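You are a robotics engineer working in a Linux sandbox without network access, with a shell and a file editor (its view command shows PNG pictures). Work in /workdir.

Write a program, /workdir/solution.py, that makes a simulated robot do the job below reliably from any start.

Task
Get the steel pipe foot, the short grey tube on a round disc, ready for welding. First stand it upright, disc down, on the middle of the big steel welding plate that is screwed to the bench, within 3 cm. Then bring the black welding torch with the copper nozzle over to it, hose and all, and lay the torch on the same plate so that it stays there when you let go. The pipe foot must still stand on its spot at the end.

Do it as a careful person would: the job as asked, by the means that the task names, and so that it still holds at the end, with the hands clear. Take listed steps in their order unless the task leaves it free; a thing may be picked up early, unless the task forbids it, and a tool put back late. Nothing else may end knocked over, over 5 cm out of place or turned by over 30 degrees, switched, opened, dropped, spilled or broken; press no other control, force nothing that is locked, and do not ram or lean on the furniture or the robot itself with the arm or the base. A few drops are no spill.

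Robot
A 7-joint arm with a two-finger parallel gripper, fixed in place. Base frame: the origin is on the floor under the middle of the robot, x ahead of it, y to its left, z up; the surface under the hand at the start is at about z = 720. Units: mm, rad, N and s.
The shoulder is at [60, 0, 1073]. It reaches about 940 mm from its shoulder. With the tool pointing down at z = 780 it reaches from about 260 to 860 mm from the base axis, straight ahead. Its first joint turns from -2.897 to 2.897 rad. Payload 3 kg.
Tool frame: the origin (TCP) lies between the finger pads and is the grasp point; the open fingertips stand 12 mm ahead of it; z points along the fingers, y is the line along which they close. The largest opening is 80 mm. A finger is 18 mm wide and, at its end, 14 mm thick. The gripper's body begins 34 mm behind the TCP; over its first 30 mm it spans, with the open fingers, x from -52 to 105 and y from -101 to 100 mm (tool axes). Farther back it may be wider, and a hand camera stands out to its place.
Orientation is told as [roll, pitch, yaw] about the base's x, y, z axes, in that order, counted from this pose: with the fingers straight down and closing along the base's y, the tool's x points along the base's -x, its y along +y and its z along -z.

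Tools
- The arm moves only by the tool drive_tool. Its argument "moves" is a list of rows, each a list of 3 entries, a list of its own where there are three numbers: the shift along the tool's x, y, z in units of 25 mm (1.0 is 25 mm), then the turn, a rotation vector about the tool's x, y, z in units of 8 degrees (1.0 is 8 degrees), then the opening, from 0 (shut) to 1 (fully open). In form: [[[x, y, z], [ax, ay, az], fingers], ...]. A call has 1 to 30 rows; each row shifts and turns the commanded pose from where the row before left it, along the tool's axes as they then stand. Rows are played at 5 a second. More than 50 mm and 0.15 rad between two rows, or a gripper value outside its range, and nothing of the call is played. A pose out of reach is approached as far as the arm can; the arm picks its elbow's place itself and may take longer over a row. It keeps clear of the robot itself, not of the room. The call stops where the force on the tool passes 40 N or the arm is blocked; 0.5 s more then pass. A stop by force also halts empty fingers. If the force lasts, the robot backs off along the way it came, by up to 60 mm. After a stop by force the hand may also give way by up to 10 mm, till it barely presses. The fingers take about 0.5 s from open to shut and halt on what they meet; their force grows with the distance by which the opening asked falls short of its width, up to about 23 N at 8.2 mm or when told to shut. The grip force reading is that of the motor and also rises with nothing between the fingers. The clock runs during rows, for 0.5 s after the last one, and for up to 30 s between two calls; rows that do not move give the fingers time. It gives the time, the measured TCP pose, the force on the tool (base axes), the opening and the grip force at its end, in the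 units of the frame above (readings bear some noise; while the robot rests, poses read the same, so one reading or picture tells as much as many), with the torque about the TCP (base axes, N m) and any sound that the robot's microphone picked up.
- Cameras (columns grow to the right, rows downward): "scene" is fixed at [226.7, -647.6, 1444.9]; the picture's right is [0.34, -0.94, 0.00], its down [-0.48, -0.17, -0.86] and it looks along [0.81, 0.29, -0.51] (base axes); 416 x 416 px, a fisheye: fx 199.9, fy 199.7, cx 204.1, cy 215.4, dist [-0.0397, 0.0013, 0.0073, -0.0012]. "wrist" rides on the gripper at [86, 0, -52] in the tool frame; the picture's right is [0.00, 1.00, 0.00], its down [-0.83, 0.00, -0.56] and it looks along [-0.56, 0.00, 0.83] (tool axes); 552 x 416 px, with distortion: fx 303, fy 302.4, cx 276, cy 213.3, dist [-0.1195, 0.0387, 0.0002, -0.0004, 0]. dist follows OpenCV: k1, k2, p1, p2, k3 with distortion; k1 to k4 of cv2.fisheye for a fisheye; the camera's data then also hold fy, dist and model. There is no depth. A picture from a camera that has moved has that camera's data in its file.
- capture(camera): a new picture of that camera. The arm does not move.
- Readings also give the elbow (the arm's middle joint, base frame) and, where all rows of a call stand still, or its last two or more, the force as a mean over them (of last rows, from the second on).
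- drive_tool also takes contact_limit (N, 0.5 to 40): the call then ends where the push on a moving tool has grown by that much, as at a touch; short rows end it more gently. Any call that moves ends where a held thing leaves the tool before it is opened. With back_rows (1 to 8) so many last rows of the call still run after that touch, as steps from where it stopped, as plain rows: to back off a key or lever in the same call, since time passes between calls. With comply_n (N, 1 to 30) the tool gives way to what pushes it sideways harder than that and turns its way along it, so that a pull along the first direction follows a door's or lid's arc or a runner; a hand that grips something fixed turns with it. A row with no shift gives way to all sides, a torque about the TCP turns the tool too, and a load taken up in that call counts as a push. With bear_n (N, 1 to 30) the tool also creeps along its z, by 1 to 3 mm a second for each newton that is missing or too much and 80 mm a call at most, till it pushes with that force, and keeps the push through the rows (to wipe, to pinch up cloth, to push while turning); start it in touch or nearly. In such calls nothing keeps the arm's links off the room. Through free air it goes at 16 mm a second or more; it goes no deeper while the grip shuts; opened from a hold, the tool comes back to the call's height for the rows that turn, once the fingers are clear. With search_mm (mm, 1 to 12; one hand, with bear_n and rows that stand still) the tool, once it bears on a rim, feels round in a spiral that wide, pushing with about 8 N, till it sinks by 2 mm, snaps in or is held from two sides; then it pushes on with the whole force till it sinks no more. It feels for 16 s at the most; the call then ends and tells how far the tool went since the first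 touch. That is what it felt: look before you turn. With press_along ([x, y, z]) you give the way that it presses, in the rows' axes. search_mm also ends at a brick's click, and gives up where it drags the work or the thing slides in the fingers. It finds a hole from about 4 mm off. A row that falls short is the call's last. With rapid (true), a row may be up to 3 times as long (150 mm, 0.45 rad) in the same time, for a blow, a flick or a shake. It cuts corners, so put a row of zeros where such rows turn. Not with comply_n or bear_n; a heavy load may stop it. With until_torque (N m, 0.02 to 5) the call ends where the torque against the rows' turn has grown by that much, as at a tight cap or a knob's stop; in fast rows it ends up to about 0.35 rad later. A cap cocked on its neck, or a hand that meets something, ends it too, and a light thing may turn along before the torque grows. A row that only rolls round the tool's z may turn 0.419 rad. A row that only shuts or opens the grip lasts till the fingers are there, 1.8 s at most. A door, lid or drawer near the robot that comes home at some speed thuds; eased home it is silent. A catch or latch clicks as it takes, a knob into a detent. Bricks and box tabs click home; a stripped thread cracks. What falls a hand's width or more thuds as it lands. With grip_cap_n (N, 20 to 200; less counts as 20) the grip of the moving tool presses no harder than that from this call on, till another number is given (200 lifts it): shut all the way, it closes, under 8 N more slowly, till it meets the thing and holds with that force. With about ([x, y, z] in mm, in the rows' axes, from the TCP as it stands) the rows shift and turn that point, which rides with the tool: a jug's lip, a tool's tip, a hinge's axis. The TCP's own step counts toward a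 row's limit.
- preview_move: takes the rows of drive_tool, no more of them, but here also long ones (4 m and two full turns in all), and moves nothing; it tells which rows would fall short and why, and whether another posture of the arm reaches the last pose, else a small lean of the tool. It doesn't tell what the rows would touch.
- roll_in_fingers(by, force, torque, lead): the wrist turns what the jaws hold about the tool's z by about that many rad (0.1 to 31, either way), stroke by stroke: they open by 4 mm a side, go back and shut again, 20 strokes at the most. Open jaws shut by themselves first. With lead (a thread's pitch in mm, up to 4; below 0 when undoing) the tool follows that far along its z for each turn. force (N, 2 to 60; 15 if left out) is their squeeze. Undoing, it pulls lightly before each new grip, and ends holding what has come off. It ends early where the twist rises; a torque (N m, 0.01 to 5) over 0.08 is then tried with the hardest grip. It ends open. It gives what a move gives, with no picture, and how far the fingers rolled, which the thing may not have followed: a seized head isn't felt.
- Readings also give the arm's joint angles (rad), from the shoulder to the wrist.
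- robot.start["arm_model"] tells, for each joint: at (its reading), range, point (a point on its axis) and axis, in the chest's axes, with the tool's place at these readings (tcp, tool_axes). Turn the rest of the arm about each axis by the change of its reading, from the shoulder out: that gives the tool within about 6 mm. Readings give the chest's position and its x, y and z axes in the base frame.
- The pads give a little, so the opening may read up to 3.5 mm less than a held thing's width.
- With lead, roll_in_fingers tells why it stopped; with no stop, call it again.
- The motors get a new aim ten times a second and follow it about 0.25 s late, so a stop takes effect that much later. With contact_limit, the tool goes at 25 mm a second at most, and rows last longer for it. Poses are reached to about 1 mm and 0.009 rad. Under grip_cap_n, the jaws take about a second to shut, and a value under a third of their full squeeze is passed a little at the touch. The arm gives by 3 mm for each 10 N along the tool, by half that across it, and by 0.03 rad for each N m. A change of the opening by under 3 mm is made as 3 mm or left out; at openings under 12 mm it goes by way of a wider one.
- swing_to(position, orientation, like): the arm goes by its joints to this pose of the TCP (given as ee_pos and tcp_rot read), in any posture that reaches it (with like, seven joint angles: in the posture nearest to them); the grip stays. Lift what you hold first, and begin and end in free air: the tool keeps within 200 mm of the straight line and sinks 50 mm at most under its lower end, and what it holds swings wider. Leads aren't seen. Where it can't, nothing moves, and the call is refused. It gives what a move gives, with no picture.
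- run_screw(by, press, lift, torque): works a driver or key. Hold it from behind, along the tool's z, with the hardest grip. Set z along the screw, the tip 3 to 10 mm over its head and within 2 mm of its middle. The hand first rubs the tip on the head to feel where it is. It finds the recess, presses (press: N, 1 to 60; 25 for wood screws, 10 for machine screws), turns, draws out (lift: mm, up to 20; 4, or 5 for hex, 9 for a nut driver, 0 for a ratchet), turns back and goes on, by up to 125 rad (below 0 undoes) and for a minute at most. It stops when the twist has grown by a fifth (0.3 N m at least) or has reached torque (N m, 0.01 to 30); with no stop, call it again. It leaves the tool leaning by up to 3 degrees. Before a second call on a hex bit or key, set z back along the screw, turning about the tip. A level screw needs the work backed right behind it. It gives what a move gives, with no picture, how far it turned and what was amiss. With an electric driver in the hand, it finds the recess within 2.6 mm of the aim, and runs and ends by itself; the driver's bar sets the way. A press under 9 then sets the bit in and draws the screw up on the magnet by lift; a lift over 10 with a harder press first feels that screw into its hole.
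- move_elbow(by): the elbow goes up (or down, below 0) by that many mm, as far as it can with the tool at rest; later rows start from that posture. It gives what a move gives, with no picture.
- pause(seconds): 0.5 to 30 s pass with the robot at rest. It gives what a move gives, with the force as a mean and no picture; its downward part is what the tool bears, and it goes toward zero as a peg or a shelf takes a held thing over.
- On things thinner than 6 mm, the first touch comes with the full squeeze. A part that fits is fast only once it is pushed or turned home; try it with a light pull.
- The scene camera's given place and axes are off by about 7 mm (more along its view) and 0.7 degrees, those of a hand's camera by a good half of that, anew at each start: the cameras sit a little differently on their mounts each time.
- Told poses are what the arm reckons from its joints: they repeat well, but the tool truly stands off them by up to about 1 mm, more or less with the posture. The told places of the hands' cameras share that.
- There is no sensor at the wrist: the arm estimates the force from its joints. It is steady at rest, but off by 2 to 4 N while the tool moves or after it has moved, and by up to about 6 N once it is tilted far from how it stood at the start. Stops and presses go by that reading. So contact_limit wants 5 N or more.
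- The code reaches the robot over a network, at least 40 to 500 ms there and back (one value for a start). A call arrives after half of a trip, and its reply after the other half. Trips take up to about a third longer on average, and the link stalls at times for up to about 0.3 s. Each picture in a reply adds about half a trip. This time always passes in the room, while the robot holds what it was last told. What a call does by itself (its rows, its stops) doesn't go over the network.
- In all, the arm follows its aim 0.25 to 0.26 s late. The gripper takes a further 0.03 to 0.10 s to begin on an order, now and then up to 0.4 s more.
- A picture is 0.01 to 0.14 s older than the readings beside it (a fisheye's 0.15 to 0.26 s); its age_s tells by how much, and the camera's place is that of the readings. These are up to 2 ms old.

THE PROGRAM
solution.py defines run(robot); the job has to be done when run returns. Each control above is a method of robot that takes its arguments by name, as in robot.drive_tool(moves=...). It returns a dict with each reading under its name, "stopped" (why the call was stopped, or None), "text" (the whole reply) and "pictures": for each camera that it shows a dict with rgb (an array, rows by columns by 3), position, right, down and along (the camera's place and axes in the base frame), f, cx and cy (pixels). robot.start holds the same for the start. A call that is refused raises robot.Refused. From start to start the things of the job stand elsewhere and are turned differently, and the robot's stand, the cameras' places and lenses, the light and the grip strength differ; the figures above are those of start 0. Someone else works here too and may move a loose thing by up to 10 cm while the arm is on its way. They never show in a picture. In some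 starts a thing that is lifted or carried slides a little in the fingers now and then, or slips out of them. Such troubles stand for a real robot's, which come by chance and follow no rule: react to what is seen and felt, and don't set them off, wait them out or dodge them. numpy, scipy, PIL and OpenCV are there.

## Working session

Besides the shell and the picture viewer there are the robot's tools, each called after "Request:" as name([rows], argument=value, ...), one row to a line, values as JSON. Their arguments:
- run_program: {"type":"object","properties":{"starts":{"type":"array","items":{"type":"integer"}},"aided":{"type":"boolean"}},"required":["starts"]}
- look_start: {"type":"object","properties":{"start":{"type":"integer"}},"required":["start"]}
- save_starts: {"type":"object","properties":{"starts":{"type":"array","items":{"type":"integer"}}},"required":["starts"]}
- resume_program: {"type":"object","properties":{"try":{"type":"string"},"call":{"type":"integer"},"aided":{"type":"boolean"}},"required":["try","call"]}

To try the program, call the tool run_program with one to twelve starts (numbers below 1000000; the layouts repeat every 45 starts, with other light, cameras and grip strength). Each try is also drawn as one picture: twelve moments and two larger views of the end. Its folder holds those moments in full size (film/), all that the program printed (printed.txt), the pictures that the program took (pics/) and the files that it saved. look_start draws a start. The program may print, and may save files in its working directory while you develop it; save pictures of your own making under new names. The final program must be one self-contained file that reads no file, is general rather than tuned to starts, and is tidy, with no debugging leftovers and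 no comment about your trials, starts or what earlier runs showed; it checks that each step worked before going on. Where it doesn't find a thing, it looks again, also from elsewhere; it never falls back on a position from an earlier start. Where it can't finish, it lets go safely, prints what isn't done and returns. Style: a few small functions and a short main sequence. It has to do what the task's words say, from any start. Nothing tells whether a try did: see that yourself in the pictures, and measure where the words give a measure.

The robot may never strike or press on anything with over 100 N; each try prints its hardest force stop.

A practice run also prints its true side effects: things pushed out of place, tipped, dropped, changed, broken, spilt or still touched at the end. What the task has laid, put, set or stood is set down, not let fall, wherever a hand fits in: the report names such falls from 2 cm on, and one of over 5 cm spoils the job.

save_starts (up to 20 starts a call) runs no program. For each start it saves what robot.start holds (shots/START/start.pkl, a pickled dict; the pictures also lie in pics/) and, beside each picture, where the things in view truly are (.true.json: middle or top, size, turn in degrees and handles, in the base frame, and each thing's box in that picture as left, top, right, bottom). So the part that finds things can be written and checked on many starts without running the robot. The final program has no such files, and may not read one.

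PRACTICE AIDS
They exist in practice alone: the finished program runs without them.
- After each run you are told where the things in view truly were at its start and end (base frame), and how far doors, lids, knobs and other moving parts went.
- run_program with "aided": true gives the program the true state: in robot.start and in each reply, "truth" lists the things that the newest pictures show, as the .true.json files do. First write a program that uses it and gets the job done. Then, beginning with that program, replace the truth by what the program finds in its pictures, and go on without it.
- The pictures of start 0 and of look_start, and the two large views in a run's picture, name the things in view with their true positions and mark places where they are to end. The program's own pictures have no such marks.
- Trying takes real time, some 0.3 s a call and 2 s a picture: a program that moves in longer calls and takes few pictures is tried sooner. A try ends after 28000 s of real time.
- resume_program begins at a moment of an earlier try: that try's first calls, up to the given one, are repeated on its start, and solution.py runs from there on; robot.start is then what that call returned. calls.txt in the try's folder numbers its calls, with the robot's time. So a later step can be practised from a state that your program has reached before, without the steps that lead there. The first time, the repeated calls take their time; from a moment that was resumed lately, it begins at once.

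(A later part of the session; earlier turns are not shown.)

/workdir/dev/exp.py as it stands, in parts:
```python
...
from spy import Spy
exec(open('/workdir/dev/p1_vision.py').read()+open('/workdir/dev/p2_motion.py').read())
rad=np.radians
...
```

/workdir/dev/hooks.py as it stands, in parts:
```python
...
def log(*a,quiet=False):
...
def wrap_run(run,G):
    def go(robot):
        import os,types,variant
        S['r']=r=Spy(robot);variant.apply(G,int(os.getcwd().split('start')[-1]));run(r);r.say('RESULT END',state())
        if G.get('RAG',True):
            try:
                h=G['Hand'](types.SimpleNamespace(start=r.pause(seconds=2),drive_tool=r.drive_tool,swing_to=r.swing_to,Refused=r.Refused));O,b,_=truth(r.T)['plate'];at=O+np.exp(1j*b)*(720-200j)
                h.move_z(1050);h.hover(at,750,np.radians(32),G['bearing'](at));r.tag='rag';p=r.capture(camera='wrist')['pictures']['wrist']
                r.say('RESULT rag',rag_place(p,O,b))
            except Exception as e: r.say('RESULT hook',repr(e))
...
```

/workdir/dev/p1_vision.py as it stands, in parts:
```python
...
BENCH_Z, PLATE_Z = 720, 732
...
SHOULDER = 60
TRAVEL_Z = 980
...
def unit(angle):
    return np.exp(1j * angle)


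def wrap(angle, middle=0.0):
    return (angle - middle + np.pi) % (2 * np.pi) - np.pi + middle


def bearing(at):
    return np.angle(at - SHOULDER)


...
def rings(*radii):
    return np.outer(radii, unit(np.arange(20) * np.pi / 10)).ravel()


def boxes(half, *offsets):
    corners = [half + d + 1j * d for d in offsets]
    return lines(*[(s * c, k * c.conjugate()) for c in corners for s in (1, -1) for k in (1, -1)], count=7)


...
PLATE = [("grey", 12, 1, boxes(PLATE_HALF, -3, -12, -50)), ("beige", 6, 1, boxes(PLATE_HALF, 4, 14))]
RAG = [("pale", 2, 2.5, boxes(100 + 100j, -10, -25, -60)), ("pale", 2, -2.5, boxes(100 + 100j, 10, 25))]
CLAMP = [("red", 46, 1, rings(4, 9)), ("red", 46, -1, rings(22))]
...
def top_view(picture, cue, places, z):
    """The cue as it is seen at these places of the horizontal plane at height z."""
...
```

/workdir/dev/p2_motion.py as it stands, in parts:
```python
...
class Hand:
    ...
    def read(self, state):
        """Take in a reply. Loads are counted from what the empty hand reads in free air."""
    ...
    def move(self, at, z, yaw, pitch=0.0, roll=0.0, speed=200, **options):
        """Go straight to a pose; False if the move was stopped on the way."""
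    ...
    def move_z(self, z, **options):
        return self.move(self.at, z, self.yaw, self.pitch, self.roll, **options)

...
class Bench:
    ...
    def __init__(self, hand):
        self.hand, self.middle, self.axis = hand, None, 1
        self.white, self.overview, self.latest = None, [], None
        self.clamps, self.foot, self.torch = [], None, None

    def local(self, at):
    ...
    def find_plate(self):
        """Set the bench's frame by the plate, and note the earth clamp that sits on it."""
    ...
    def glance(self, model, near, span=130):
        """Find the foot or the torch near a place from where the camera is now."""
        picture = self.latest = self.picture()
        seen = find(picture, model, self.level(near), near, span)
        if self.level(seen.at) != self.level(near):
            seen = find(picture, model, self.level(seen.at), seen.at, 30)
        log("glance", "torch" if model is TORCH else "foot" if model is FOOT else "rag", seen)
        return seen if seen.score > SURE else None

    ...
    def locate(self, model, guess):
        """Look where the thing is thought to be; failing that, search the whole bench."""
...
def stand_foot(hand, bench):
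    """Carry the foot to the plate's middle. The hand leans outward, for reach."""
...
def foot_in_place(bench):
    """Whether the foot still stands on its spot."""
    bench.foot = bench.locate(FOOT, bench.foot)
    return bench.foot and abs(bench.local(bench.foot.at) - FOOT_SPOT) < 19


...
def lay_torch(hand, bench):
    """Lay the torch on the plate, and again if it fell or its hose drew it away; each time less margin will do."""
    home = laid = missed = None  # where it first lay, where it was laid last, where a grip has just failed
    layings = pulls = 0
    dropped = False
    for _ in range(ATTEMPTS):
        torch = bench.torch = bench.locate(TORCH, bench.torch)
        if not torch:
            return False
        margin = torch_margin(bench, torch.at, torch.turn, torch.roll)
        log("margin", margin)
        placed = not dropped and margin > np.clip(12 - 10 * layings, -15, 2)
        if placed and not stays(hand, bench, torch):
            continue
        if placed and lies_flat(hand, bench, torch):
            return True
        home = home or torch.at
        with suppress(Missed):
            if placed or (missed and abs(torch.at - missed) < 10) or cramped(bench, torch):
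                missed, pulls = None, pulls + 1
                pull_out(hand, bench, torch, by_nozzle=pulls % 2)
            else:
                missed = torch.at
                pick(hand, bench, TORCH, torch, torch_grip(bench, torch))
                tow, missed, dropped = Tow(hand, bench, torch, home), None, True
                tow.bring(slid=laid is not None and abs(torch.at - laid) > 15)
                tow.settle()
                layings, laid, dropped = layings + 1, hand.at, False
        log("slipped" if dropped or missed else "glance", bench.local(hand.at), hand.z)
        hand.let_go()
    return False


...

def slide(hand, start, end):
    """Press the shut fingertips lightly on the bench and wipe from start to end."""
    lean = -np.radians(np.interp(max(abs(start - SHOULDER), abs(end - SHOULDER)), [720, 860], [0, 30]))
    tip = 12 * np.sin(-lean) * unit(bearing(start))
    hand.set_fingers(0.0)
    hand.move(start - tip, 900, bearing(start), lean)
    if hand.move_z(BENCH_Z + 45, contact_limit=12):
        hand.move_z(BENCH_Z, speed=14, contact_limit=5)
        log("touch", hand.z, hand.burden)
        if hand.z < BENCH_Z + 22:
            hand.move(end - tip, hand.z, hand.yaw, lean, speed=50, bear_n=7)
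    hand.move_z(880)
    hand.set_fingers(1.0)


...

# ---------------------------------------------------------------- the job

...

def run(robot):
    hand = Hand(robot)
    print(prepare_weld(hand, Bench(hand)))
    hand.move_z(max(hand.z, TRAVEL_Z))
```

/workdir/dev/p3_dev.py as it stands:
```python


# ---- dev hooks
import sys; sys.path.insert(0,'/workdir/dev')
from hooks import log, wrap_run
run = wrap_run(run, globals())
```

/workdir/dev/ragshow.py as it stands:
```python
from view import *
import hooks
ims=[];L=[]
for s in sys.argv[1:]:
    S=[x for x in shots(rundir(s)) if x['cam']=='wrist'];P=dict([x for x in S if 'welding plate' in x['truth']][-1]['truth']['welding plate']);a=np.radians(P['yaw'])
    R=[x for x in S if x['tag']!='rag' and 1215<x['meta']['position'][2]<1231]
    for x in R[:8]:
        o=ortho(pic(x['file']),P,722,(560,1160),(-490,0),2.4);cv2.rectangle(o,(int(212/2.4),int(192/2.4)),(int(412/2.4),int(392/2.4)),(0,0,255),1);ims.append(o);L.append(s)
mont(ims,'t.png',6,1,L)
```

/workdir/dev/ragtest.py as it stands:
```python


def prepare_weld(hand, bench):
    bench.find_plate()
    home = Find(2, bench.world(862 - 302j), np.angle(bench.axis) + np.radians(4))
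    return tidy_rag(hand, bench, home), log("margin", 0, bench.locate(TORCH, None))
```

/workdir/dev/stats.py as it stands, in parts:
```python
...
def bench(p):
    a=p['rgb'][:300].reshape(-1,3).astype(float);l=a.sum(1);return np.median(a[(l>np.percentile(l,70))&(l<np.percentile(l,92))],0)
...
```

View /workdir/dev/t.png

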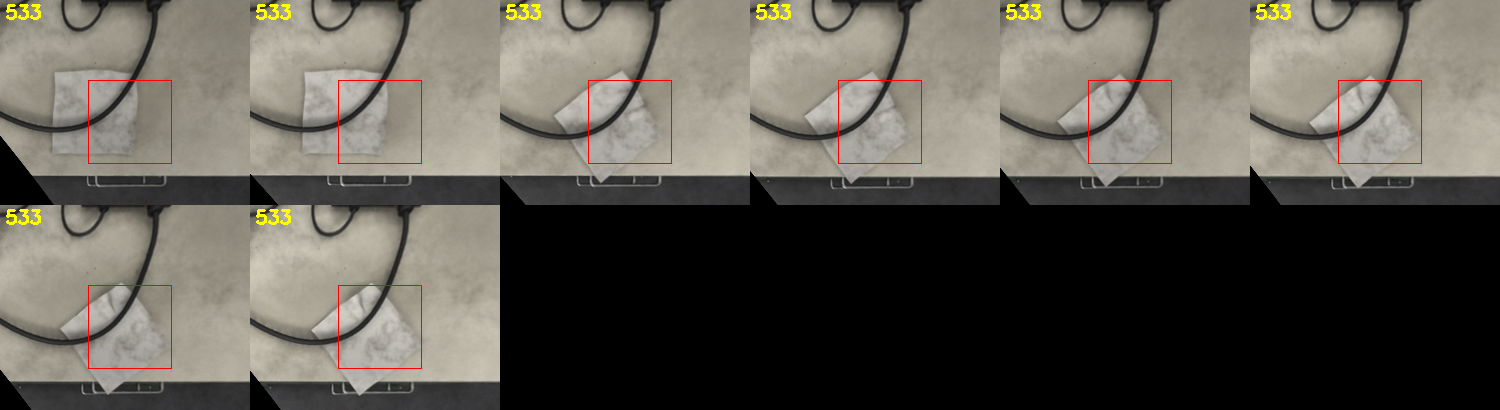

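```bash
cd /workdir/dev; python3 - <<'E'
s=open('p2_motion.py').read()
a=s.index("def slide(");b=s.index("# ---------------------------------------------------------------- the job")
s=s[:a]+'''def wipe(hand, start, end, turn):
    """Press both open fingertips lightly on the bench, and slide them from start to end with this turn."""
    lean = np.radians(np.interp(max(abs(start - SHOULDER), abs(end - SHOULDER)), [720, 860], [0, 30]))
    yaw = bearing(start) - turn / 2
    hand.move(start - 12 * lean * unit(yaw), 900, yaw, -lean)
    if hand.move_z(BENCH_Z + 45, contact_limit=12):
        hand.move_z(BENCH_Z, speed=14, contact_limit=6)
        log("touch", hand.z, hand.burden)
        if hand.z < BENCH_Z + 23:
            hand.move(end - 12 * lean * unit(yaw + turn), hand.z, yaw + turn, -lean, speed=25, bear_n=10)
    hand.move_z(TRAVEL_Z)


def tidy_rag(hand, bench, home):
    """Slide the rag back if the hose has dragged it along, by a spot that is in reach and clear of the hose."""
    rag = home
    for _ in range(4):
        rag = bench.locate(RAG, rag)
        if not rag:
            return False
        turn = wrap(4 * (home.turn - rag.turn)) / 4
        log("ragat", (rag.at - home.at) / bench.axis, np.degrees(turn), rag.score)
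        if abs(rag.at - home.at) < 40 and abs(turn) < 0.42:
            return True
        spots = rings(0, 20, 40, 60, 75)
        starts, ends = rag.at + spots, home.at + spots * unit(turn)
        tips = np.add.outer([-47j, 47j], rings(0, 12, 22)).ravel() * unit(bearing(rag.at) - turn / 2)
        cloth = top_view(bench.latest, "pale", starts[:, None] + tips, BENCH_Z + 4).mean(1)
        reach = np.maximum(abs(starts - SHOULDER), abs(ends - SHOULDER))
        choice = np.argmax(1000 * cloth - 0.3 * abs(spots) - 3 * np.maximum(reach - 840, 0))
        log("slide", spots[choice] / bench.axis, (ends - starts)[choice] / bench.axis, reach[choice], float(cloth[choice]))
        wipe(hand, starts[choice], ends[choice], turn)
    return False


'''+s[b:]
open('p2_motion.py','w').write(s)
E
cat > rr <<'E'
#!/bin/bash
for s in "$@"; do d=$(ls -d /workdir/runs/*_start$s | sort -V | tail -1); echo -n "== $s: "; grep "ragat\|RESULT slide\|RESULT touch\|END" $d/log.txt | sed 's/RESULT //' | tr '\n' ';'; echo " short$(grep -c SHORT $d/log.txt) el$(grep -o ' el [0-9]*' $d/log.txt | cut -c5- | sort -n | head -1)"; done
E
chmod +x rr; cat p1_vision.py p2_motion.py ragtest.py p3_dev.py > ../solution.py
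```

```text
(no output)
```

Request:
resume_program(try="056_start533", call=92, aided=true)

```text
start 533: the program ran to its end; ended at 233 s after 36 calls; force stops 0; side effects: none; picture: runs/058_start533/film.png
truly, at the start (base frame, mm): steel pipe foot middle [482.0, 346.0, 747.0], turned -36.0 degrees; welding plate top [502.0, 700.0, 732.0], turned -45.0 degrees; welding torch middle [786.0, 317.0, 734.0], turned 119.0 degrees
truly, at the end (base frame, mm): steel pipe foot middle [519.0, 696.0, 759.0], turned -11.0 degrees; welding torch middle [501.0, 524.0, 742.0], turned 82.0 degrees
truly, parts that move: torch trigger slides from 0 (shut) to 5 (open) mm: -0 at the start, -0 to -0 on the way, -0 at the end; welder power switch turns from 0 (shut) to 90 (open) degrees: 90 at the start, 90 to 90 on the way, 90 at the end; current dial turns from -60 (shut) to 60 (open) degrees: 0 at the start, 0 to 0 on the way, 0 at the end; trigger mode switch turns from 0 (shut) to 90 (open) degrees: 0 at the start, 0 to 0 on the way, 0 at the end; upper bench drawer slides from 0 (shut) to 360 (open) mm: 0 at the start, 0 to 0 on the way, 0 at the end; bench grinder stop button slides from 0 (shut) to 5 (open) mm: -0 at the start, -0 to -0 on the way, -0 at the end; bench grinder start button slides from 0 (shut) to 5 (open) mm: -0 at the start, -0 to -0 on the way, -0 at the end; lower bench drawer slides from 0 (shut) to 360 (open) mm: 0 at the start, 0 to 0 on the way, 0 at the end
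(True, None)
```

Request:
resume_program(try="056_start522", call=87, aided=true)

```text
start 522: the program ran to its end; ended at 230 s after 29 calls; force stops 0; side effects: none; picture: runs/059_start522/film.png
truly, at the start (base frame, mm): steel pipe foot middle [410.0, 215.0, 747.0], turned -61.0 degrees; welding plate top [502.0, 630.0, 732.0], turned -45.0 degrees; welding torch middle [770.0, 31.0, 735.0], turned 34.0 degrees
truly, at the end (base frame, mm): steel pipe foot middle [512.0, 628.0, 759.0], turned -39.0 degrees; welding plate top [502.0, 630.0, 732.0], turned -45.0 degrees; welding torch middle [561.0, 499.0, 747.0], turned 158.0 degrees
truly, parts that move: drive wheel turns from 0 (shut) to 360 (open) degrees: 0 at the start, 0 to 0 on the way, 0 at the end; bench grinder stop button slides from 0 (shut) to 5 (open) mm: -0 at the start, -0 to -0 on the way, -0 at the end; bench grinder start button slides from 0 (shut) to 5 (open) mm: -0 at the start, -0 to -0 on the way, -0 at the end; welder power switch turns from 0 (shut) to 90 (open) degrees: 90 at the start, 90 to 90 on the way, 90 at the end; trigger mode switch turns from 0 (shut) to 90 (open) degrees: 0 at the start, 0 to 0 on the way, 0 at the end; spool lid turns from 0 (shut) to 100 (open) degrees: -0 at the start, -0 to -0 on the way, -0 at the end; upper bench drawer slides from 0 (shut) to 360 (open) mm: 0 at the start, 0 to 0 on the way, 0 at the end; torch trigger slides from 0 (shut) to 5 (open) mm: -0 at the start, -0 to -0 on the way, -0 at the end
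(True, None)
```

Request:
resume_program(try="056_start516", call=151, aided=true)

```text
start 516: the program ran to its end; ended at 316 s after 29 calls; force stops 0; side effects: none; picture: runs/060_start516/film.png
truly, at the start (base frame, mm): steel pipe foot middle [308.0, 248.0, 747.0], turned -119.0 degrees; welding plate top [466.0, 594.0, 732.0], turned -45.0 degrees; welding torch middle [744.0, 227.0, 744.0], turned -29.0 degrees
truly, at the end (base frame, mm): steel pipe foot middle [476.0, 599.0, 759.0], turned -98.0 degrees; welding plate top [466.0, 594.0, 732.0], turned -45.0 degrees; welding torch middle [477.0, 453.0, 747.0], turned -21.0 degrees
truly, parts that move: torch trigger slides from 0 (shut) to 5 (open) mm: -0 at the start, -0 to -0 on the way, -0 at the end; drive wheel turns from 0 (shut) to 360 (open) degrees: 0 at the start, 0 to 0 on the way, 0 at the end; bench grinder start button slides from 0 (shut) to 5 (open) mm: -0 at the start, -0 to -0 on the way, -0 at the end; bench grinder stop button slides from 0 (shut) to 5 (open) mm: -0 at the start, -0 to -0 on the way, -0 at the end; welder power switch turns from 0 (shut) to 90 (open) degrees: 90 at the start, 90 to 90 on the way, 90 at the end; spool lid turns from 0 (shut) to 100 (open) degrees: -0 at the start, -0 to -0 on the way, -0 at the end; trigger mode switch turns from 0 (shut) to 90 (open) degrees: 0 at the start, 0 to 0 on the way, 0 at the end; current dial turns from -60 (shut) to 60 (open) degrees: 0 at the start, 0 to 0 on the way, 0 at the end
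(True, None)
```

Request:
resume_program(try="056_start512", call=249, aided=true)

```text
start 512: the program ran to its end; ended at 467 s after 46 calls; force stops 0; side effects: none; picture: runs/061_start512/film.png
truly, at the start (base frame, mm): steel pipe foot middle [268.0, 302.0, 747.0], turned 34.0 degrees; welding plate top [467.0, 594.0, 732.0], turned -45.0 degrees; welding torch middle [647.0, 236.0, 735.0], turned 112.0 degrees
truly, at the end (base frame, mm): steel pipe foot middle [478.0, 590.0, 759.0], turned 48.0 degrees; welding plate top [467.0, 594.0, 732.0], turned -45.0 degrees; welding torch middle [497.0, 393.0, 746.0], turned 37.0 degrees
truly, parts that move: drive wheel turns from 0 (shut) to 360 (open) degrees: 0 at the start, 0 to 0 on the way, 0 at the end; bench grinder start button slides from 0 (shut) to 5 (open) mm: -0 at the start, -0 to -0 on the way, -0 at the end; bench grinder stop button slides from 0 (shut) to 5 (open) mm: -0 at the start, -0 to -0 on the way, -0 at the end; torch trigger slides from 0 (shut) to 5 (open) mm: -0 at the start, -0 to -0 on the way, -0 at the end; current dial turns from -60 (shut) to 60 (open) degrees: 0 at the start, 0 to 0 on the way, 0 at the end; trigger mode switch turns from 0 (shut) to 90 (open) degrees: 0 at the start, 0 to 0 on the way, 0 at the end; welder power switch turns from 0 (shut) to 90 (open) degrees: 90 at the start, 90 to 90 on the way, 90 at the end; upper bench drawer slides from 0 (shut) to 360 (open) mm: 0 at the start, 0 to 0 on the way, 0 at the end
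(False, None)
```

```bash
cd /workdir/dev; ./rr 533 522 516 512; python3 ragshow.py 533 522 516 512
```

```text
== 533: ragat (-86,15) 5.0 1.8;slide (-3,-20) (87,-15) 850 0.92;touch 738 -1.6;ragat (-12,1) -5.0 1.8;END [grip (46,-92) z737 t127 tilt22 centre (114,-135) foot (5,-1) tilt0]; short2 el1068
== 522: ragat (-71,17) 26.0 2.3;slide (-28,-28) (86,-27) 848 0.99;touch 739 -3.8;ragat (-8,2) -1.0 2.3;END [grip (66,-119) z732 t-157 tilt0 centre (124,-61) foot (-2,-4) tilt0]; short0 el1063
== 516: ragat (-37,21) 20.0 2.2;slide (-6,-40) (51,-21) 837 0.99;touch 738 -0.70;ragat (-3,-8) 0.00 2.0;END [grip (155,-44) z732 t24 tilt1 centre (97,-102) foot (-6,1) tilt0]; short0 el1082
== 512: ragat (172,62) 31.0 1.8;slide (-42,-42) (-144,-77) 979 0.81;touch 733 -2.4;ragat (174,62) 31.0 1.8;slide (-27,-53) (-143,-69) 990 0.82;touch 733 -3.4;ragat (177,59) 33.0 1.9;slide (-6,-40) (-155,-56) 1016 0.93;touch 751 -1.4;ragat (173,66) 32.0 1.6;slide (-9,-59) (-140,-62) 1004 0.82;touch 771 -0.95;END [grip (135,-51) z740 t82 tilt12 centre (153,-131) foot (1,-5) tilt0]; short13 el999
```

View /workdir/dev/t.png

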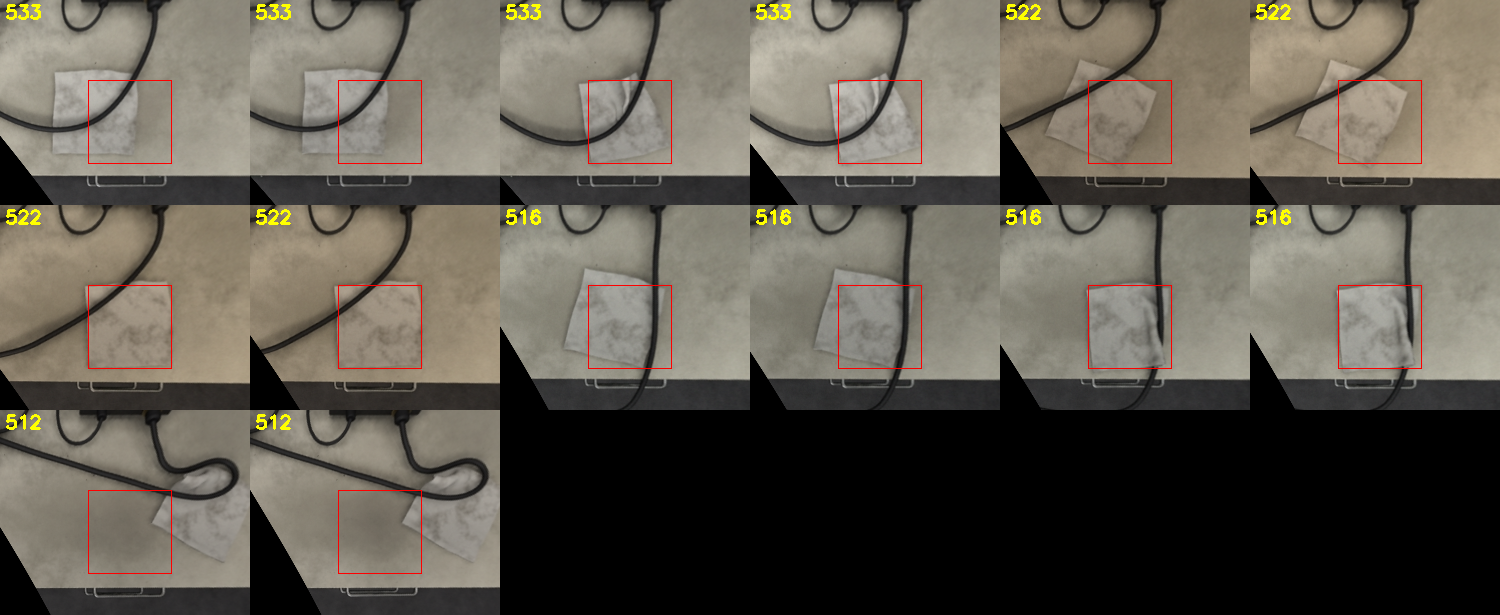

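```bash
cd /workdir/dev; python3 - <<'E'
s=open('p1_vision.py').read()
s=s.replace('RAG = [("pale", 2, 2.5, boxes(100 + 100j, -10, -25, -60)), ("pale", 2, -2.5, boxes(100 + 100j, 10, 25))]','RAG = [("pale", 2, 3.2, boxes(100 + 100j, -10, -25, -60)), ("pale", 2, -3.2, boxes(100 + 100j, 10, 25))]')
open('p1_vision.py','w').write(s)
s=open('p2_motion.py').read()
a=s.index("def wipe(");b=s.index("def run(robot)")
s=s[:a]+'''RAG_REACH = 850  # from the shoulder's axis, with the hand leaning as far as its camera allows


def rag_turn(bench, rag):
    """The least turn that sets the square rag as it first lay."""
    return wrap(4 * (bench.rag.turn - rag.turn)) / 4


def stray_rag(bench):
    """The rag, if the hose has dragged it out of its place."""
    rag = bench.rag and bench.locate(RAG, bench.rag)
    log("ragat", *([(rag.at - bench.rag.at) / bench.axis, np.degrees(rag_turn(bench, rag)), rag.score] if rag else []))
    return rag if rag and (abs(rag.at - bench.rag.at) > 45 or abs(rag_turn(bench, rag)) > 0.45) else None


def wipe(hand, start, end, turn):
    """Press both open fingertips lightly on the bench, and slide them from start to end with this turn."""
    lean = np.radians(np.interp(max(abs(start - SHOULDER), abs(end - SHOULDER)), [720, 830], [0, 23]))
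    yaw = bearing(start) - turn / 2
    hand.move(start - 12 * lean * unit(yaw), 900, yaw, -lean)
    if hand.move_z(BENCH_Z + 45, contact_limit=12):
        hand.move_z(BENCH_Z, speed=14, contact_limit=6)
    log("touch", hand.z, hand.burden)
    if hand.z < BENCH_Z + 23:
        hand.move(end - 12 * lean * unit(yaw + turn), hand.z, yaw + turn, -lean, speed=25, bear_n=10)
    hand.move_z(900)


def slide_back(hand, bench, rag):
    """Slide the rag most of the way back, by a spot that is clear of the hose; False if none is in reach."""
    turn = rag_turn(bench, rag)
    spots = rings(0, 20, 40, 60, 75)
    starts, ends = rag.at + spots, 0.8 * bench.rag.at + 0.2 * rag.at + spots * unit(turn)
    tips = np.add.outer([-47j, 47j], rings(0, 12, 22)).ravel() * unit(bearing(rag.at) - turn / 2)
    cloth = top_view(bench.latest, "pale", starts[:, None] + tips, BENCH_Z + 4).mean(1)
    reach = np.maximum(abs(starts - SHOULDER), abs(ends - SHOULDER))
    merit = cloth * (reach < RAG_REACH) - abs(spots) / 3000
    choice = merit.argmax()
    log("slide", spots[choice] / bench.axis, (ends - starts)[choice] / bench.axis, reach[choice], float(cloth[choice]), reach.min())
    if merit[choice] > 0.6:
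        wipe(hand, starts[choice], ends[choice], turn)
    return merit[choice] > 0.6


# ---------------------------------------------------------------- the job

def prepare_weld(hand, bench):
    """Do the steps in their order, and tell how far they got."""
    if not bench.find_plate():
        return "Not done: the welding plate was not found; foot and torch are untouched."
    bench.rag = bench.locate(RAG, None)
    for _ in range(2):
        if not stand_foot(hand, bench):
            return "Not done: the pipe foot does not stand on the plate's middle, so the torch was not laid beside it."
        for strokes_left in (2, 1, 0):  # sliding the rag tugs at the hose, so the torch is checked again after it
            if not lay_torch(hand, bench):
                return "Not done: the pipe foot was stood on the plate, but the torch does not lie there."
            rag = stray_rag(bench)
            if not (rag and strokes_left and slide_back(hand, bench, rag)):
                break
        if foot_in_place(bench):
            return ("Not done: foot and torch are on the plate, but the hose has dragged the rag out of place." if rag
                    else "Done: the pipe foot stands on the plate's middle and the torch lies beside it.")
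    return "Not done: the torch lies on the plate, but the pipe foot has left its spot."


'''+s[b:]
s=s.replace("        self.clamps, self.foot, self.torch = [], None, None\n","        self.clamps, self.foot, self.torch, self.rag = [], None, None, None\n        self.layings = 0\n")
s=s.replace('''    layings = pulls = 0
    dropped = False
''','''    pulls, dropped = 0, False
''').replace("12 - 10 * layings","12 - 10 * bench.layings").replace("layings, laid, dropped = layings + 1, hand.at, False","bench.layings, laid, dropped = bench.layings + 1, hand.at, False")
s=s.replace('"""Find the foot or the torch near a place from where the camera is now."""','"""Find a thing near a place from where the camera is now."""')
open('p2_motion.py','w').write(s)
E
sed -i 's/^SKIP.*//' res; sed -i "s/if G.get('RAG',True):/if True:/" hooks.py; ./build; awk 'length>120 && !/log\(/' ../solution.py
```

```text
(no output)
```

Request:
run_program(starts=[83,128,75,82,77,70,72,60], aided=true)

```text
start 83: the program ran to its end; ended at 417 s after 224 calls; force stops 1, the hardest at 40 N; side effects: none; picture: runs/062_start83/film.png
truly, at the start (base frame, mm): steel pipe foot middle [482.0, 346.0, 747.0], turned -36.0 degrees; welding plate top [502.0, 700.0, 732.0], turned -45.0 degrees; welding torch middle [786.0, 317.0, 734.0], turned 119.0 degrees; torch hose middle [824.0, 131.0, 760.0]
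truly, at the end (base frame, mm): steel pipe foot middle [520.0, 698.0, 759.0], turned -19.0 degrees; welding plate top [502.0, 700.0, 732.0], turned -45.0 degrees; welding torch middle [548.0, 523.0, 743.0], turned 62.0 degrees
truly, parts that move: drive wheel turns from 0 (shut) to 360 (open) degrees: 0 at the start, 0 to 0 on the way, 0 at the end; torch trigger slides from 0 (shut) to 5 (open) mm: -0 at the start, -0 to -0 on the way, -0 at the end; bench grinder start button slides from 0 (shut) to 5 (open) mm: -0 at the start, -0 to -0 on the way, -0 at the end; bench grinder stop button slides from 0 (shut) to 5 (open) mm: -0 at the start, -0 to -0 on the way, -0 at the end; welder power switch turns from 0 (shut) to 90 (open) degrees: 90 at the start, 90 to 90 on the way, 90 at the end; upper bench drawer slides from 0 (shut) to 360 (open) mm: 0 at the start, 0 to 0 on the way, 0 at the end; current dial turns from -60 (shut) to 60 (open) degrees: 0 at the start, 0 to 0 on the way, 0 at the end; trigger mode switch turns from 0 (shut) to 90 (open) degrees: 0 at the start, 0 to 0 on the way, 0 at the end
Not done: foot and torch are on the plate, but the hose has dragged the rag out of place.

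start 128: the program ran to its end; ended at 365 s after 200 calls; force stops 0; side effects: white rag was pushed out of place; picture: runs/062_start128/film.png
truly, at the start (base frame, mm): steel pipe foot middle [482.0, 347.0, 747.0], turned -36.0 degrees; welding plate top [502.0, 700.0, 732.0], turned -45.0 degrees; welding torch middle [786.0, 317.0, 734.0], turned 119.0 degrees
truly, at the end (base frame, mm): steel pipe foot middle [505.0, 707.0, 759.0], turned -19.0 degrees; welding plate top [502.0, 700.0, 732.0], turned -45.0 degrees; welding torch middle [560.0, 557.0, 742.0], turned 89.0 degrees
truly, parts that move: torch trigger slides from 0 (shut) to 5 (open) mm: -0 at the start, -0 to -0 on the way, -0 at the end; drive wheel turns from 0 (shut) to 360 (open) degrees: 0 at the start, 0 to 0 on the way, 0 at the end; bench grinder start button slides from 0 (shut) to 5 (open) mm: -0 at the start, -0 to -0 on the way, -0 at the end; bench grinder stop button slides from 0 (shut) to 5 (open) mm: -0 at the start, -0 to -0 on the way, -0 at the end; welder power switch turns from 0 (shut) to 90 (open) degrees: 90 at the start, 90 to 90 on the way, 90 at the end; current dial turns from -60 (shut) to 60 (open) degrees: 0 at the start, 0 to 0 on the way, 0 at the end; trigger mode switch turns from 0 (shut) to 90 (open) degrees: 0 at the start, 0 to 0 on the way, 0 at the end; upper bench drawer slides from 0 (shut) to 360 (open) mm: 0 at the start, 0 to 0 on the way, 0 at the end
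Not done: foot and torch are on the plate, but the hose has dragged the rag out of place.

start 75: the program ran to its end; ended at 161 s after 102 calls; force stops 0; side effects: none; picture: runs/062_start75/film.png
truly, at the start (base frame, mm): steel pipe foot middle [385.0, 264.0, 747.0], turned -77.0 degrees; welding plate top [537.0, 594.0, 732.0], turned -45.0 degrees; welding torch middle [660.0, 192.0, 735.0], turned -99.0 degrees
truly, at the end (base frame, mm): steel pipe foot middle [550.0, 591.0, 759.0], turned -66.0 degrees; welding plate top [537.0, 594.0, 732.0], turned -45.0 degrees; welding torch middle [604.0, 525.0, 747.0], turned -88.0 degrees
truly, parts that move: torch trigger slides from 0 (shut) to 5 (open) mm: -0 at the start, -0 to -0 on the way, -0 at the end; drive wheel turns from 0 (shut) to 360 (open) degrees: 0 at the start, 0 to 0 on the way, 0 at the end; bench grinder start button slides from 0 (shut) to 5 (open) mm: -0 at the start, -0 to -0 on the way, -0 at the end; bench grinder stop button slides from 0 (shut) to 5 (open) mm: -0 at the start, -0 to -0 on the way, -0 at the end
Done: the pipe foot stands on the plate's middle and the torch lies beside it.

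start 82: the program ran to its end; ended at 182 s after 115 calls; force stops 0; side effects: none; picture: runs/062_start82/film.png
truly, at the start (base frame, mm): steel pipe foot middle [215.0, 430.0, 747.0], turned -66.0 degrees; welding plate top [431.0, 629.0, 732.0], turned -45.0 degrees; welding torch middle [487.0, 138.0, 735.0], turned -99.0 degrees
truly, at the end (base frame, mm): welding torch middle [489.0, 552.0, 747.0], turned -96.0 degrees
truly, parts that move: torch trigger slides from 0 (shut) to 5 (open) mm: -0 at the start, -0 to -0 on the way, -0 at the end; bench grinder stop button slides from 0 (shut) to 5 (open) mm: -0 at the start, -0 to -0 on the way, -0 at the end; bench grinder start button slides from 0 (shut) to 5 (open) mm: -0 at the start, -0 to -0 on the way, -0 at the end; bench scale tare button slides from 0 (shut) to 2 (open) mm: -0 at the start, -0 to -0 on the way, -0 at the end
Done: the pipe foot stands on the plate's middle and the torch lies beside it.

start 77: the program ran to its end; ended at 153 s after 103 calls; force stops 0; side effects: none; picture: runs/062_start77/film.png
truly, at the start (base frame, mm): steel pipe foot middle [420.0, -134.0, 747.0], turned 34.0 degrees; welding plate top [750.0, 90.0, 732.0], turned -90.0 degrees; welding torch middle [613.0, -496.0, 735.0], turned -172.0 degrees
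truly, at the end (base frame, mm): steel pipe foot middle [753.0, 90.0, 759.0], turned 60.0 degrees; welding plate top [750.0, 90.0, 732.0], turned -90.0 degrees; welding torch middle [733.0, -5.0, 747.0], turned -145.0 degrees
truly, parts that move: current dial turns from -60 (shut) to 60 (open) degrees: 0 at the start, 0 to 0 on the way, 0 at the end; torch trigger slides from 0 (shut) to 5 (open) mm: -0 at the start, -0 to -0 on the way, -0 at the end; bench grinder start button slides from 0 (shut) to 5 (open) mm: -0 at the start, -0 to -0 on the way, -0 at the end; drive wheel turns from 0 (shut) to 360 (open) degrees: 0 at the start, 0 to 0 on the way, 0 at the end; spool lid turns from 0 (shut) to 100 (open) degrees: -0 at the start, -0 to -0 on the way, -0 at the end; bench grinder stop button slides from 0 (shut) to 5 (open) mm: -0 at the start, -0 to -0 on the way, -0 at the end; welder power switch turns from 0 (shut) to 90 (open) degrees: 90 at the start, 90 to 90 on the way, 90 at the end; upper bench drawer slides from 0 (shut) to 360 (open) mm: 0 at the start, 0 to 0 on the way, 0 at the end
Done: the pipe foot stands on the plate's middle and the torch lies beside it.

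start 70: the program ran to its end; ended at 171 s after 107 calls; force stops 0; side effects: none; picture: runs/062_start70/film.png
truly, at the start (base frame, mm): steel pipe foot middle [304.0, 501.0, 747.0], turned 51.0 degrees; welding plate top [466.0, 665.0, 732.0], turned -45.0 degrees; welding torch middle [679.0, 72.0, 735.0], turned -21.0 degrees; torch trigger middle [701.0, 73.0, 735.0], slid to -0.0 (shut 0.0, open 5.0)
truly, at the end (base frame, mm): steel pipe foot middle [474.0, 662.0, 759.0], turned 46.0 degrees; welding plate top [466.0, 665.0, 732.0], turned -45.0 degrees; welding torch middle [457.0, 519.0, 747.0], turned -55.0 degrees
truly, parts that move: torch trigger slides from 0 (shut) to 5 (open) mm: -0 at the start, -0 to -0 on the way, -0 at the end; drive wheel turns from 0 (shut) to 360 (open) degrees: 0 at the start, 0 to 0 on the way, 0 at the end; current dial turns from -60 (shut) to 60 (open) degrees: 0 at the start, 0 to 0 on the way, 0 at the end; trigger mode switch turns from 0 (shut) to 90 (open) degrees: 0 at the start, 0 to 0 on the way, 0 at the end; bench grinder stop button slides from 0 (shut) to 5 (open) mm: -0 at the start, -0 to -0 on the way, -0 at the end; bench grinder start button slides from 0 (shut) to 5 (open) mm: -0 at the start, -0 to -0 on the way, -0 at the end; spool lid turns from 0 (shut) to 100 (open) degrees: -0 at the start, -0 to -0 on the way, -0 at the end; bench scale tare button slides from 0 (shut) to 2 (open) mm: -0 at the start, -0 to -0 on the way, -0 at the end
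Done: the pipe foot stands on the plate's middle and the torch lies beside it.

start 72: the program ran to its end; ended at 143 s after 85 calls; force stops 0; side effects: none; picture: runs/062_start72/film.png
truly, at the start (base frame, mm): steel pipe foot middle [410.0, 215.0, 747.0], turned -61.0 degrees; welding plate top [502.0, 630.0, 732.0], turned -45.0 degrees; welding torch middle [770.0, 31.0, 735.0], turned 34.0 degrees; torch hose middle [790.0, 131.0, 748.0]; torch trigger middle [782.0, 50.0, 735.0], slid to -0.0 (shut 0.0, open 5.0)
truly, at the end (base frame, mm): steel pipe foot middle [508.0, 628.0, 759.0], turned -39.0 degrees; welding plate top [502.0, 630.0, 732.0], turned -45.0 degrees; welding torch middle [559.0, 503.0, 748.0], turned 165.0 degrees
truly, parts that move: torch trigger slides from 0 (shut) to 5 (open) mm: -0 at the start, -0 to -0 on the way, -0 at the end; drive wheel turns from 0 (shut) to 360 (open) degrees: 0 at the start, 0 to 0 on the way, 0 at the end; bench grinder stop button slides from 0 (shut) to 5 (open) mm: -0 at the start, -0 to -0 on the way, -0 at the end; bench grinder start button slides from 0 (shut) to 5 (open) mm: -0 at the start, -0 to -0 on the way, -0 at the end; spool lid turns from 0 (shut) to 100 (open) degrees: -0 at the start, -0 to -0 on the way, -0 at the end; upper bench drawer slides from 0 (shut) to 360 (open) mm: 0 at the start, 0 to 0 on the way, 0 at the end; lower bench drawer slides from 0 (shut) to 360 (open) mm: 0 at the start, 0 to 0 on the way, 0 at the end
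Done: the pipe foot stands on the plate's middle and the torch lies beside it.

start 60: the program ran to its end; ended at 147 s after 86 calls; force stops 0; side effects: none; picture: runs/062_start60/film.png
truly, at the start (base frame, mm): steel pipe foot middle [561.0, -120.0, 747.0], turned 19.0 degrees; welding plate top [850.0, 40.0, 732.0], turned -90.0 degrees; welding torch middle [601.0, -387.0, 735.0], turned 118.0 degrees; torch trigger middle [584.0, -373.0, 735.0], slid to -0.0 (shut 0.0, open 5.0)
truly, at the end (base frame, mm): steel pipe foot middle [858.0, 36.0, 759.0], turned 36.0 degrees; welding plate top [850.0, 40.0, 732.0], turned -90.0 degrees; welding torch middle [819.0, -27.0, 745.0], turned 162.0 degrees
truly, parts that move: torch trigger slides from 0 (shut) to 5 (open) mm: -0 at the start, -0 to -0 on the way, -0 at the end; drive wheel turns from 0 (shut) to 360 (open) degrees: 0 at the start, 0 to 0 on the way, 0 at the end; bench grinder stop button slides from 0 (shut) to 5 (open) mm: -0 at the start, -0 to -0 on the way, -0 at the end; bench grinder start button slides from 0 (shut) to 5 (open) mm: -0 at the start, -0 to -0 on the way, -0 at the end; current dial turns from -60 (shut) to 60 (open) degrees: 0 at the start, 0 to 0 on the way, 0 at the end
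Done: the pipe foot stands on the plate's middle and the torch lies beside it.
```

```bash
cd /workdir/dev; sed -i 's/grep "ragat/grep "RESULT rag \\|RESULT easy\\|ragat/' rr; ./rr 83 128 75 82 77 70 72 60
```

```text
== 83: easy True 1.3 156;easy True 0.11 113;ragat (-66,24) 24.0 2.7;slide (-28,28) (44,-33) 839 0.99 784;touch 738 -4.4;easy True -0.57 112;ragat (-57,21) 21.0 2.7;slide (-28,28) (38,-28) 842 0.95 786;touch 738 -3.1;ragat (-42,22) 27.0 2.0;END [grip (102,-36) z742 t107 tilt36 centre (148,-103) foot (4,1) tilt0];rag (-15,22) 186x180 a0; short7 el1023
== 128: easy True 2.2 158;ragat (-83,32) 28.0 2.6;slide (-6,-40) (85,-24) 843 0.95 780;touch 739 -0.95;easy True 1.3 143;ragat (-69,12) 2.0 2.5;slide (3,-20) (56,-9) 846 0.98 781;touch 739 -0.65;easy True 1.2 141;ragat (-66,3) -11.0 2.9;END [grip (60,-35) z737 t134 tilt21 centre (132,-70) foot (-13,-3) tilt0];rag (-63,11) 188x195 a16; short4 el1058
== 75: easy False 5.3 -12;ragat (30,-10) -11.0 2.5;END [grip (162,-42) z732 t-43 tilt0 centre (86,-11) foot (1,-3) tilt0];rag (24,-9) 193x212 a19; short4 el1165
== 82: easy False 2.8 -11;ragat (37,10) -22.0 2.7;END [grip (157,-64) z732 t-51 tilt0 centre (85,-23) foot (-2,-0) tilt0];rag (45,6) 199x200 a25; short0 el1207
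== 77: easy False 2.7 -23;ragat (-8,-15) -8.0 2.6;END [grip (152,-73) z732 t-55 tilt0 centre (85,-27) foot (-10,-7) tilt0];rag (3,6) 172x201 a12; short0 el1175
== 70: easy False 3.5 24;ragat (-40,-3) 5.0 2.9;END [grip (166,-104) z732 t-10 tilt0 centre (87,-120) foot (-2,-6) tilt0];rag (-41,-0) 195x192 a0; short0 el1164
== 72: easy True 3.5 117;ragat (-16,11) 6.0 2.7;END [grip (68,-122) z737 t-150 tilt4 centre (120,-59) foot (-4,-7) tilt0];rag (-11,5) 195x195 a0; short0 el1140
== 60: easy True 1.6 -116;ragat (-21,-0) 0.00 2.8;END [grip (62,-122) z734 t-108 tilt8 centre (57,-41) foot (-6,-2) tilt0];rag (-22,-1) 188x201 a4; short3 el1153
```

```bash
cd /workdir/dev; cp p1_vision.py p1_rag.py; cp p2_motion.py p2_rag.py; cp p1_055.py p1_vision.py; cp p2_055.py p2_motion.py; ./final; cmp ../solution.py final_055.py && cmp ../solution.py ../runs/056_start533/solution.py && echo identical; grep -n "open(\|import \|truth" ../solution.py
```

```text
1
650 ../solution.py
identical
6:from collections import namedtuple
7:from contextlib import suppress
9:import cv2
10:import numpy as np
11:from scipy.spatial.transform import Rotation
```

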